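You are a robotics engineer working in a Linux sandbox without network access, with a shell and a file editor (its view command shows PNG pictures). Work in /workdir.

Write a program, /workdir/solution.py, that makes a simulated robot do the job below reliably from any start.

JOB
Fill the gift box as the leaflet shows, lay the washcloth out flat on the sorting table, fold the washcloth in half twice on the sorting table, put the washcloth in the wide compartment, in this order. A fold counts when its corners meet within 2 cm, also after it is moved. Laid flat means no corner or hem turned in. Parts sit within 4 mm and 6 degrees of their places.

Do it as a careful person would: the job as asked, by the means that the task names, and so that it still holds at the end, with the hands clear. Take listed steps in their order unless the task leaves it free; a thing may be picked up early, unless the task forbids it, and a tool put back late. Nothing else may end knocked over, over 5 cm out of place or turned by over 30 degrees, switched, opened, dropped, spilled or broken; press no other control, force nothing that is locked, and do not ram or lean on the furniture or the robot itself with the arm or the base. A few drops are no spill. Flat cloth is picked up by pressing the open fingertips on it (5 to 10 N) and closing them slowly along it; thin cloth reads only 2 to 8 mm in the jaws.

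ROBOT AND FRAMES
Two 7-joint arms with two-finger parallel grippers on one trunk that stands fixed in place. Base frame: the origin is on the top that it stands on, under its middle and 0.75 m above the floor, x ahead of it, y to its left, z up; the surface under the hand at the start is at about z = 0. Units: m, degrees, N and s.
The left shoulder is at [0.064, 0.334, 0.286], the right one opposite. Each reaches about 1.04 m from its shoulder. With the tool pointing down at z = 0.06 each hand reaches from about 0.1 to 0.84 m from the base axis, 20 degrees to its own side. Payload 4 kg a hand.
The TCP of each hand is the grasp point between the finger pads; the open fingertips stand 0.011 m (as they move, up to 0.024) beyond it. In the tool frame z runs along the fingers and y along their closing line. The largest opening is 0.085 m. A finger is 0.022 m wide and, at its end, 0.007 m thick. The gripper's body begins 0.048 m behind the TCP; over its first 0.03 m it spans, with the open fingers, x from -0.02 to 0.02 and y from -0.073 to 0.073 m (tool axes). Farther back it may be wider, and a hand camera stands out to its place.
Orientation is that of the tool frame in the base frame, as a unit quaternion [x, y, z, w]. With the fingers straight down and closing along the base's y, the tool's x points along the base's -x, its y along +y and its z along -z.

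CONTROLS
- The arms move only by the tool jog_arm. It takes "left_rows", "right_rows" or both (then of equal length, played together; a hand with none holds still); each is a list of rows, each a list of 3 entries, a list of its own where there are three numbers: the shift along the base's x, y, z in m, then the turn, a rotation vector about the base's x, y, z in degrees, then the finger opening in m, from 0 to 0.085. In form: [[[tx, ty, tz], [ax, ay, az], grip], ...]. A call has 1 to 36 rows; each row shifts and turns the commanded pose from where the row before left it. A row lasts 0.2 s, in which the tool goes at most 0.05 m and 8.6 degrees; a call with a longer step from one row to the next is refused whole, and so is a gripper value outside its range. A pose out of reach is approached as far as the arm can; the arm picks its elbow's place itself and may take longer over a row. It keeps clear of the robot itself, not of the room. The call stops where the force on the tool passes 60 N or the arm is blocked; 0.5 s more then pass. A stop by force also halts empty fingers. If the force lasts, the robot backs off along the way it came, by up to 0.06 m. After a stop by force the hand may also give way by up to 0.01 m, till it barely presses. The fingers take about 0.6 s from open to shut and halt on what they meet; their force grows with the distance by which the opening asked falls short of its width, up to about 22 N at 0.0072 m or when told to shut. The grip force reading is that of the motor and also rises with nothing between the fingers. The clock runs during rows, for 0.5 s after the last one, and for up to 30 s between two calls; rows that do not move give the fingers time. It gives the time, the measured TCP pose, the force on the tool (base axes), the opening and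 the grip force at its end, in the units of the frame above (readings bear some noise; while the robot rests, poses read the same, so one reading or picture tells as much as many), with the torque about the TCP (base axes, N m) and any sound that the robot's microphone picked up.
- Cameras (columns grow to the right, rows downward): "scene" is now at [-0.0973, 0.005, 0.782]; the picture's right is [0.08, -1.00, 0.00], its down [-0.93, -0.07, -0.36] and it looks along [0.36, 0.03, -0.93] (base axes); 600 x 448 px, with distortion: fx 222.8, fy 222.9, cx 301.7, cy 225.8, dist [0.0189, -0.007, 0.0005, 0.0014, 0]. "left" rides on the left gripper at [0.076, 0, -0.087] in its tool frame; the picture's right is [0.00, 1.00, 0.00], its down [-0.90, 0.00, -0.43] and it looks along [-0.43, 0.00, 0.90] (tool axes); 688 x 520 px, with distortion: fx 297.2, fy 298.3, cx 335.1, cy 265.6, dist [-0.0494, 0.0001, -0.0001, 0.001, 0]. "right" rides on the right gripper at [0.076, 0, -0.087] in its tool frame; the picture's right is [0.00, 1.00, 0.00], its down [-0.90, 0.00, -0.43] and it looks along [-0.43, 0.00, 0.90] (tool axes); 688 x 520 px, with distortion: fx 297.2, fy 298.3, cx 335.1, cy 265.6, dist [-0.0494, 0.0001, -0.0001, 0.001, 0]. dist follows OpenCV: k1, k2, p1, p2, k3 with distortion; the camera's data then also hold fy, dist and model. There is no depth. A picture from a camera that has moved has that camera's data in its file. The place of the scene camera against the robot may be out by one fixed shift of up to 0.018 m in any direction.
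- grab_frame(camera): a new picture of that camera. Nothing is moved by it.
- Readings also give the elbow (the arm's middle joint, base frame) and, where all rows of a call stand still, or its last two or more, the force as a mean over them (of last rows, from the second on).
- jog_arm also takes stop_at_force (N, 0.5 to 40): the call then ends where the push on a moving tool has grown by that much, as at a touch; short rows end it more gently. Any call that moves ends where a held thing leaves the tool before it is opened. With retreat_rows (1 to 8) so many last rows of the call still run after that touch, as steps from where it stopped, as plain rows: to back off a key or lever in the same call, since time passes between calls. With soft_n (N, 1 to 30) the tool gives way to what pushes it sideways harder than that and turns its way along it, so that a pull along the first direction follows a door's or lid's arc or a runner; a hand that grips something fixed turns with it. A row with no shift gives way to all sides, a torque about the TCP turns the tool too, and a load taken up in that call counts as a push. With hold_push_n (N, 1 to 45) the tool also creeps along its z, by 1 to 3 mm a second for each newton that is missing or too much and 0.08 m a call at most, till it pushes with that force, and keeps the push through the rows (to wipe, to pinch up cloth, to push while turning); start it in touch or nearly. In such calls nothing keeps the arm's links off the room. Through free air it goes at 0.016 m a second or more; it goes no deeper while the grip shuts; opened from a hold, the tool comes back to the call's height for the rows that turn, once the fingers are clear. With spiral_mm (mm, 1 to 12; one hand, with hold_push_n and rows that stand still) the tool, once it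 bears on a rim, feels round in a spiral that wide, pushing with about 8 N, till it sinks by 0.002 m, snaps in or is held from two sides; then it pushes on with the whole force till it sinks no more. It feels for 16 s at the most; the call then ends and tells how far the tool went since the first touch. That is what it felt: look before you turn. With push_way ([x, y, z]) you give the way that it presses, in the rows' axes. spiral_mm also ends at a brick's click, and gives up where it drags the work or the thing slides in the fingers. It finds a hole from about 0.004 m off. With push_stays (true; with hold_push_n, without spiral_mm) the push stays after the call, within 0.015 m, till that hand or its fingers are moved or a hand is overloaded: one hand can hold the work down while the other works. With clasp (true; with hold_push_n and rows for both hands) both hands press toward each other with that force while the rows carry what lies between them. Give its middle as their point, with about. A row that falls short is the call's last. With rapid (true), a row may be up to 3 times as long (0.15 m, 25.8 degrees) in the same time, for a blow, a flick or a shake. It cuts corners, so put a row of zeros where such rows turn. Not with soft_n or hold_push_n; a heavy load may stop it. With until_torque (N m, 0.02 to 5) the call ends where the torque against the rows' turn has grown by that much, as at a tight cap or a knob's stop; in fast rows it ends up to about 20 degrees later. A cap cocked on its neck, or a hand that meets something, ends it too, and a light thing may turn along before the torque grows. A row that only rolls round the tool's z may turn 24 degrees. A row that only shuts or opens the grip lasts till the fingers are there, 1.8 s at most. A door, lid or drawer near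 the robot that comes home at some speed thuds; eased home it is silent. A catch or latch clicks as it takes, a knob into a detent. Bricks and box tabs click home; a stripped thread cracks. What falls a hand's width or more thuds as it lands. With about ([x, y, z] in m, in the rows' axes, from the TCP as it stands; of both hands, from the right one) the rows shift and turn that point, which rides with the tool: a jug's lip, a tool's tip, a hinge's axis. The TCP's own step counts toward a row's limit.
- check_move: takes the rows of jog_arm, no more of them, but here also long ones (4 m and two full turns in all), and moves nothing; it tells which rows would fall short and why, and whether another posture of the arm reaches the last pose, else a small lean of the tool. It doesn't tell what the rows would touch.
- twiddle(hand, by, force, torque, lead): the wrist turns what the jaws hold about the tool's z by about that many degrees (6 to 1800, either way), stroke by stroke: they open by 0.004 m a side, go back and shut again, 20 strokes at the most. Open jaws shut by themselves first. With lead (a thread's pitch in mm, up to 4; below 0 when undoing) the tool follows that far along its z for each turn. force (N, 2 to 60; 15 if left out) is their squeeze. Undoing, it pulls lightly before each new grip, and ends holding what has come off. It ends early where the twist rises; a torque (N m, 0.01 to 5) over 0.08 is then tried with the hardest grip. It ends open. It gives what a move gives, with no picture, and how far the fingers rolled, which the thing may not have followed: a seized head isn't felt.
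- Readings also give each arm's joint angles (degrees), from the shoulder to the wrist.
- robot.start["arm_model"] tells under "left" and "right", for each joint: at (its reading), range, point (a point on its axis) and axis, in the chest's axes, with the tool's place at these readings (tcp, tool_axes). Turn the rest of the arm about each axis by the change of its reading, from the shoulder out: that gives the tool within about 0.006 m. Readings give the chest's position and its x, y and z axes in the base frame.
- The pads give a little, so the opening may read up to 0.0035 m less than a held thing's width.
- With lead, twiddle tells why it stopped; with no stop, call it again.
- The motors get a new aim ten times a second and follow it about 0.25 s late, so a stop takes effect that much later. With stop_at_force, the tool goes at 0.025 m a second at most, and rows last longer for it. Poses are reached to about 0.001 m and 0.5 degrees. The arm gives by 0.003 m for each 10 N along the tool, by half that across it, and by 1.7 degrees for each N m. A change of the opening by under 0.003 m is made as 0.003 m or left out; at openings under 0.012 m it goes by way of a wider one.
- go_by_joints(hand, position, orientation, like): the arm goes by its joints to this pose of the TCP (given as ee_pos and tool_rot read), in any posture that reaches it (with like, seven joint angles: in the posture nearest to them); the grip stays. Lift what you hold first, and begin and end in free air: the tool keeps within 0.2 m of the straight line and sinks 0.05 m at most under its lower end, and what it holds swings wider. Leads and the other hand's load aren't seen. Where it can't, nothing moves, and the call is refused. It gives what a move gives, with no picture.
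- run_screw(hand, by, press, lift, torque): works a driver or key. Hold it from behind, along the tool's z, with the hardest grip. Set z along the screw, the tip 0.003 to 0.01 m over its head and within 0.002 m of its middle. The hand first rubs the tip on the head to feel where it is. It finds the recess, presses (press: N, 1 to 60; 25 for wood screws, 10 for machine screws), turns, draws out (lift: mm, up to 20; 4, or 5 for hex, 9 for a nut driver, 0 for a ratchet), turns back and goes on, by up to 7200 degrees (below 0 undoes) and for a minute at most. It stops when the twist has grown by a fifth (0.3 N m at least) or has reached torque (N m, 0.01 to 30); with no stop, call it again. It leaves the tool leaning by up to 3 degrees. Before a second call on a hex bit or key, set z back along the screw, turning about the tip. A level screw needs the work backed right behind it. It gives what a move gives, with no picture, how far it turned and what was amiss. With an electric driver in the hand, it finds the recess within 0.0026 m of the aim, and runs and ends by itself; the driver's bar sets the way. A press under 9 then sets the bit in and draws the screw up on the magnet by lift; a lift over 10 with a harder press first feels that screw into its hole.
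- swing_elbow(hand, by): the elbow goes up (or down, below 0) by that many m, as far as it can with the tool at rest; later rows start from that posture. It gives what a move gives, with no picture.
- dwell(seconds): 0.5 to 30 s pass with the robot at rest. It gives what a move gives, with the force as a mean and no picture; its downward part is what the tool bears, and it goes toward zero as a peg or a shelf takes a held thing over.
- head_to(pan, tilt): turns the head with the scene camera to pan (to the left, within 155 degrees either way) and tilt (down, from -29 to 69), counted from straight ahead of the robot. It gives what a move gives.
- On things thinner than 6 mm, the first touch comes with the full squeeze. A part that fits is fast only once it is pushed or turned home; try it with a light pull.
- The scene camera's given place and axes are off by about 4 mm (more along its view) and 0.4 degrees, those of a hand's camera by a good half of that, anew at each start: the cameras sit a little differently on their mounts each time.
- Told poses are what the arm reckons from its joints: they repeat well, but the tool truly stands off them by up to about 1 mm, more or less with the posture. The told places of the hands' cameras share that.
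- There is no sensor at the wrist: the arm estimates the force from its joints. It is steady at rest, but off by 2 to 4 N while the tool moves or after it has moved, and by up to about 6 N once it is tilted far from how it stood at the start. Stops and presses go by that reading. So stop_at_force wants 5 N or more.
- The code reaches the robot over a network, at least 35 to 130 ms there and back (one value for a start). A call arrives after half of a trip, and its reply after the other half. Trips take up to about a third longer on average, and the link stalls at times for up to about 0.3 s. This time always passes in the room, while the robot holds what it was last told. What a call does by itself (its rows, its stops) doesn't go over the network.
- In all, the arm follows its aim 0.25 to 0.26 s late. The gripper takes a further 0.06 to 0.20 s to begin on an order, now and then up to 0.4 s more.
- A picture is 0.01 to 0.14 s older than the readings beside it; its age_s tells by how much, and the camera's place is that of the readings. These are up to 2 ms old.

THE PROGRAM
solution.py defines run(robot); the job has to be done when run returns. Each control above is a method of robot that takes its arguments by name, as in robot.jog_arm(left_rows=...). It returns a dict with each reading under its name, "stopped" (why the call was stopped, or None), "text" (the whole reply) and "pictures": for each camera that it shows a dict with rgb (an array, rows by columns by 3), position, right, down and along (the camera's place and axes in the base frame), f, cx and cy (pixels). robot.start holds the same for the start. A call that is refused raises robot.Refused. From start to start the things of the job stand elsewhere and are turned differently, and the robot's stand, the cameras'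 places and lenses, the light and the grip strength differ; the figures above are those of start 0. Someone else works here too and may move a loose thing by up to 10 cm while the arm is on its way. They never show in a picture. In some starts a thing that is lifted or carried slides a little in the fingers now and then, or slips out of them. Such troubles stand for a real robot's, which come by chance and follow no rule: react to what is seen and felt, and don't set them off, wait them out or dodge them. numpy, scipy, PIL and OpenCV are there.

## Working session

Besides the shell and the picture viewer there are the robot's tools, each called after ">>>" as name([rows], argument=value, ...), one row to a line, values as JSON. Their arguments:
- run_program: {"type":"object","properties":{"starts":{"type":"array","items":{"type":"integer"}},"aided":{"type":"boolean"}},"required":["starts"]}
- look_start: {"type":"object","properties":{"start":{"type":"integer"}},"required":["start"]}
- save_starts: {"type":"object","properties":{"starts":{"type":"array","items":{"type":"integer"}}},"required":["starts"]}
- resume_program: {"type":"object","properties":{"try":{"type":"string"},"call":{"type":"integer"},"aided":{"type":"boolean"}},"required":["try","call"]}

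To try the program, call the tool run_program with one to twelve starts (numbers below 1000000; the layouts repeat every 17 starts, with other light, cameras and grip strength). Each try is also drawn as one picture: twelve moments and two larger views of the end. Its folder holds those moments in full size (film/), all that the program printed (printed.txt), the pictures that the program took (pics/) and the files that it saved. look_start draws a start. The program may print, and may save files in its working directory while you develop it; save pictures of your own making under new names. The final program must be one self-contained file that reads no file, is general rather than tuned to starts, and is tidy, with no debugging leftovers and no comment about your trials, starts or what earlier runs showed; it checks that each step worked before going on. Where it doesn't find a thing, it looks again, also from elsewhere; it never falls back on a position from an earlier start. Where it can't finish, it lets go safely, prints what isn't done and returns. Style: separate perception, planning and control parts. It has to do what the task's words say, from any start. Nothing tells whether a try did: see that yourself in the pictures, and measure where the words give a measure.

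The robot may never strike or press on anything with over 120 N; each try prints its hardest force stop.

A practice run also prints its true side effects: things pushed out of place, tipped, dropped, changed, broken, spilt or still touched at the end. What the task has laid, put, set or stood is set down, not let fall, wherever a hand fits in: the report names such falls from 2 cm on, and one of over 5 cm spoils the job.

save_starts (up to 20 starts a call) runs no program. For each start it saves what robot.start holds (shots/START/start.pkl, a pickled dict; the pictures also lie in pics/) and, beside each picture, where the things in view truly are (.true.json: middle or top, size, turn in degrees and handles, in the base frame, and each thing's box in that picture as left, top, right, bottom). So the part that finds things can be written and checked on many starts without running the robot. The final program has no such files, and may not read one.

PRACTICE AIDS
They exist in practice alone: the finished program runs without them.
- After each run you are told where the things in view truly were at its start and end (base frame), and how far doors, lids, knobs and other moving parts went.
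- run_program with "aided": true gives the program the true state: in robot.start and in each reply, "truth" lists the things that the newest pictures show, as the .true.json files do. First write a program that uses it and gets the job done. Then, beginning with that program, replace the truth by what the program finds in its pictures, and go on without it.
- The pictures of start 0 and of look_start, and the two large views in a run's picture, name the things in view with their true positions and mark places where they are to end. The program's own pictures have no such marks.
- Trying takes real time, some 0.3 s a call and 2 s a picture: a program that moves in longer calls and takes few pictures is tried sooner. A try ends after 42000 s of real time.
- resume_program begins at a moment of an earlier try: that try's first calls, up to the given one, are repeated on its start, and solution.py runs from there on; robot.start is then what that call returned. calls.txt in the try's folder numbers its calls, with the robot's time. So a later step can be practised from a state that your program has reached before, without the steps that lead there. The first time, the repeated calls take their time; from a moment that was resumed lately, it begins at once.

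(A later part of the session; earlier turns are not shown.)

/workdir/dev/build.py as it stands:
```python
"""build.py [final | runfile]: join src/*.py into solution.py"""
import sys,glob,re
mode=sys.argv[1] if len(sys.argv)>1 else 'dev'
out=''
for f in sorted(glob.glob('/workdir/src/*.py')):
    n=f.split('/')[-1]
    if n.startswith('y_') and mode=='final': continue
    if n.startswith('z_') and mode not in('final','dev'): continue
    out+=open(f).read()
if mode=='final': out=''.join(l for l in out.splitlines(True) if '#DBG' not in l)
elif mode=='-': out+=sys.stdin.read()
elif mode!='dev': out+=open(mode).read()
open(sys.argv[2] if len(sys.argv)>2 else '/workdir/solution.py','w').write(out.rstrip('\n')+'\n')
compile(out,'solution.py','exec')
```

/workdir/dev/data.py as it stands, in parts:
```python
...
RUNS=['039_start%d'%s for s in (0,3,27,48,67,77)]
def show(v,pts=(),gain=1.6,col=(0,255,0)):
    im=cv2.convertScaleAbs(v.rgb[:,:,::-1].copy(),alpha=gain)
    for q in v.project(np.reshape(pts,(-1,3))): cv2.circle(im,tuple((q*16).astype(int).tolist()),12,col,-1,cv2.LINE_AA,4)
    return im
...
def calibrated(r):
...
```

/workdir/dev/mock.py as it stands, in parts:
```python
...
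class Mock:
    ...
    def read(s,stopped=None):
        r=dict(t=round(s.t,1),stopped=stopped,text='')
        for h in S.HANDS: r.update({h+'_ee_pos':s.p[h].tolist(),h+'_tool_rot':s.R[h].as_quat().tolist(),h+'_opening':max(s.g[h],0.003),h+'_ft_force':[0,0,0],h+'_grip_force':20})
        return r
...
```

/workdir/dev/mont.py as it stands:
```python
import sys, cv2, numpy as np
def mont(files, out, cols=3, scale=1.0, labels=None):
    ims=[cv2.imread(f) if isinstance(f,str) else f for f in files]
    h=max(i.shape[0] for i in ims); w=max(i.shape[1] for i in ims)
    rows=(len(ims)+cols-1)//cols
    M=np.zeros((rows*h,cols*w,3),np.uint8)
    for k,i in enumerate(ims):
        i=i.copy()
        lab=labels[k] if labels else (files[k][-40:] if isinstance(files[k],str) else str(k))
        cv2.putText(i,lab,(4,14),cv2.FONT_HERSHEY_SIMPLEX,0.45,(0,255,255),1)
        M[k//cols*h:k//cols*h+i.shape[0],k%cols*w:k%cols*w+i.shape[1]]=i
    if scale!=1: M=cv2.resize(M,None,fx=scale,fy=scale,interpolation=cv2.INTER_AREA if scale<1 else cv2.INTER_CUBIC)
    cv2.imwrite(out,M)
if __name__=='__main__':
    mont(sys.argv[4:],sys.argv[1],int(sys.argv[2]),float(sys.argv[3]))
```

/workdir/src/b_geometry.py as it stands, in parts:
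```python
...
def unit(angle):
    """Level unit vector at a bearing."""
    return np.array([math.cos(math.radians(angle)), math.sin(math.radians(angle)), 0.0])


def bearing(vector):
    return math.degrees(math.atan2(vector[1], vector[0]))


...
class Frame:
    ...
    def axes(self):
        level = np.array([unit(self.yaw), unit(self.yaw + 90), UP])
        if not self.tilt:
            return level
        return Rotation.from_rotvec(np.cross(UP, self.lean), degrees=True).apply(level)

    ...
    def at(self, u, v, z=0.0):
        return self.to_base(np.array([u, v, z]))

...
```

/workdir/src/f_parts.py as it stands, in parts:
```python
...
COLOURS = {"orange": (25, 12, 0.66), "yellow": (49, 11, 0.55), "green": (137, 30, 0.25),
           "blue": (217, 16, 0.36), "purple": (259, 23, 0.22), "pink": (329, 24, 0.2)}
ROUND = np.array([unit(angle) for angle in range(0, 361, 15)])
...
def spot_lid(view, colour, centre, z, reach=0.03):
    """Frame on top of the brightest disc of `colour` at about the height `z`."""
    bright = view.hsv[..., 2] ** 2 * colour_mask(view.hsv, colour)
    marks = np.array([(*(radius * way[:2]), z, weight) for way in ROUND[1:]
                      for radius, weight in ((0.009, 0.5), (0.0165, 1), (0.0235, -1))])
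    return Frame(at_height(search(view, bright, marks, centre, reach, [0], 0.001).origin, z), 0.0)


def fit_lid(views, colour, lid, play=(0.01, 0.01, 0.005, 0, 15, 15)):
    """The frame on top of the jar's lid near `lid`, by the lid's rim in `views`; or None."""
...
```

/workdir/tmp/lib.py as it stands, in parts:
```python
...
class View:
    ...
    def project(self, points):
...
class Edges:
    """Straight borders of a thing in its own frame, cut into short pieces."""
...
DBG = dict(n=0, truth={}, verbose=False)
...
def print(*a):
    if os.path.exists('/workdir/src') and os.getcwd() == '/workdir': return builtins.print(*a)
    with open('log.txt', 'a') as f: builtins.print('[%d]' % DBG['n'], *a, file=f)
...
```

```bash
cd /workdir && cat > tmp/t.py <<'E'
exec(open('/workdir/dev/data.py').read())
D=[calibrated(r) for r in RUNS]
for R in (0.0178,0.0181,0.0184):
  LID_BORDER = Edges([(R * a, R * b, -unit(bearing(a + b))) for a, b in zip(ROUND, ROUND[1:])])
  E=[]
  for r,(V,B) in zip(RUNS,D):
    T=V[5].T
    for pair in ((5,8),(5,),(8,),(1,6)):
        out=[]
        for c in COLOURS:
            t=T[c+' jar'][0]; g=spot_lid(V[pair[-1]],c,np.array(t['centre'])+[0.01,0.01,0],0.071); j=fit_lid([V[n] for n in pair],c,g)
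            if j is not None: E.append([len(pair),t['tilt'],j.tilt,*((j.at(0,0,-.0335)-t['centre'])*1e3)])
            out.append('%s '%(c[0])+('None' if j is None else '%s t%.0f/%d@%.0f n%d'%((j.at(0,0,-.0335)-t['centre'])@B.axes.T*1e3,j.tilt,t['tilt'],bearing(j.lean)+45,DBG['lid_fit'].pieces)))
        if r in RUNS[:3] and R==0.0181: print(r[9:],pair,*out)
  E=np.array(E)
  for k in (1,2):
    e=E[E[:,0]==k]; print(R,k,len(e),np.percentile(abs(e[:,2]-e[:,1]),[50,90,100]),np.median(e[:,3:],0),e[:,3:].std(0))
E
sed -i 's/(0.009, 0.5), (0.0165, 1), (0.0235, -1)/(0.008, 0.5), (0.015, 1), (0.021, -1)/' src/f_parts.py; python3 tmp/t.py
```

```text
0.0178 1 58 [ 2.5  8.2 30.6] [ 2.6 -0.7  7.1] [2.8 2.9 4. ]
0.0178 2 30 [ 4.6  9.  11.2] [-0.4 -0.6  0.5] [1.9 1.9 0.9]
0 (5, 8) o None y None g None b [-0.3 -0.8  0.5] t1/0@-4 n44 p [ 0.6 -0.3 -0.1] t1/0@24 n47 p [0.5 1.1 2.1] t4/0@-73 n34
0 (5,) o [-0.2 -1.9 13.2] t5/14@138 n19 y None g [ 1.2 -0.2  2.8] t2/0@-21 n24 b [3.  2.6 5.3] t5/0@203 n24 p [2.  0.9 2. ] t0/0@159 n23 p [ 5.  -1.5 10.8] t9/0@162 n21
0 (8,) o None y [2.  2.8 4.5] t14/12@-106 n23 g None b [ 0.  -0.2  1.2] t2/0@-50 n24 p [2.4 0.  1.3] t0/0@-77 n24 p [ 3.1 -0.5  5. ] t3/0@-108 n23
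0 (1, 6) o None y None g None b [ 1.8 -1.5 -0. ] t4/0@149 n43 p None p [ 2.  -1.5  0.7] t5/0@128 n45
3 (5, 8) o [0.7 0.3 0.4] t1/0@-109 n42 y None g [-1.3  0.3 -1.2] t2/0@-31 n38 b [-0.9  0.  -0.1] t2/0@13 n42 p [-1.4 -0.  -1.3] t2/0@6 n46 p None
3 (5,) o [-3.4 -3.2  6.2] t8/0@65 n22 y None g [0.8 0.8 3.2] t2/0@-64 n24 b [3.  4.  6.5] t6/0@194 n24 p [-0.3  0.5  0.7] t1/0@23 n24 p [-0.8  3.3 10.6] t5/0@-85 n22
3 (8,) o [ 1.5  3.4 -1.3] t5/0@-111 n22 y [1.5 3.7 4.5] t17/16@-104 n23 g None b [2.1 2.3 3.5] t3/0@-90 n24 p [5.4 1.2 4.2] t1/0@-134 n24 p [ 3.4 -1.2  4.4] t2/0@224 n24
3 (1, 6) o [ 3.1 -2.4 -1.1] t7/0@150 n40 y None g None b [ 0.7  0.1 -0.2] t1/0@176 n43 p None p [ 0.6 -1.6 -0.1] t2/0@112 n43
27 (5, 8) o [ 2.   3.4 -0.1] t8/0@-115 n41 y None g None b [-2.1 -0.4 -0.7] t3/0@4 n44 p [-1.6 -0.9 -1.1] t2/0@25 n47 p None
27 (5,) o [-0.2 -0.9  7.6] t6/0@164 n24 y None g [5.  0.1 8.1] t2/0@189 n22 b [2.1 2.7 3.9] t4/0@199 n24 p [-0.1  0.5  1.7] t1/0@37 n23 p [ 5.8  6.6 18.4] t14/0@-133 n20
27 (8,) o [ 4.  -0.9  3.6] t7/0@200 n23 y [2.2 2.2 4.2] t15/14@-103 n24 g None b [0.2 0.6 2.2] t2/0@-44 n23 p [ 1.7 -0.1  1.6] t1/0@-40 n24 p [ 4.7 -1.6  6.3] t3/0@-125 n22
27 (1, 6) o [ 5.2 -2.  -0.4] t11/0@167 n34 y None g None b [ 0.9 -0.1 -0.5] t1/0@194 n35 p None p [ 2.  -1.4  0.4] t4/0@121 n42
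0.0181 1 58 [ 2.4  7.7 14. ] [ 1.7 -0.3  4.3] [2.2 2.1 3.7]
0.0181 2 41 [ 3.3  7.4 10.8] [ 0.2 -0.4 -0.2] [1.4 1.8 0.8]
0.0184 1 58 [ 2.4  8.2 14.4] [ 1.1 -0.2  1.3] [2.1 1.8 3.6]
0.0184 2 44 [2.2 5.8 7.8] [ 0.4 -0.8 -0.8] [1.2 1.3 0.6]
```

```bash
cd /workdir && cat > tmp/t.py <<'E'
exec(open('/workdir/dev/data.py').read())
R=0.0185
LID_BORDER = Edges([(R * a, R * b, -unit(bearing(a + b))) for a, b in zip(ROUND, ROUND[1:])])
ims=[]
for r in RUNS[:2]:
    V,B=calibrated(r); T=V[5].T
    for n in (5,8):
        for c in COLOURS:
            t=T[c+' jar'][0]; g=spot_lid(V[n],c,np.array(t['centre'])+[0.01,0.01,0],0.071); DBG['found']=None; j=fit_lid([V[n]],c,g)
            v=V[n]; x,y=(v.project(g.origin)-45).clip(0).astype(int); im=cv2.resize(show(v,gain=1.3)[y:y+90,x:x+90],None,fx=3.5,fy=3.5,interpolation=cv2.INTER_CUBIC)
            if DBG['found']:
                for q in DBG['found'][0][2][DBG['found'][0][0]]: cv2.circle(im,tuple(((q-[x,y]+.5)*3.5).astype(int).tolist()),2,(255,255,255),-1)
            cv2.circle(im,tuple(((v.project(g.origin)-[x,y]+.5)*3.5).astype(int).tolist()),3,(0,0,0),-1)
            ims.append(cv2.resize(im,(315,315)))
mont(ims,'tmp/m.jpg',6)
E
python3 tmp/t.py
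```

```text
(no output)
```

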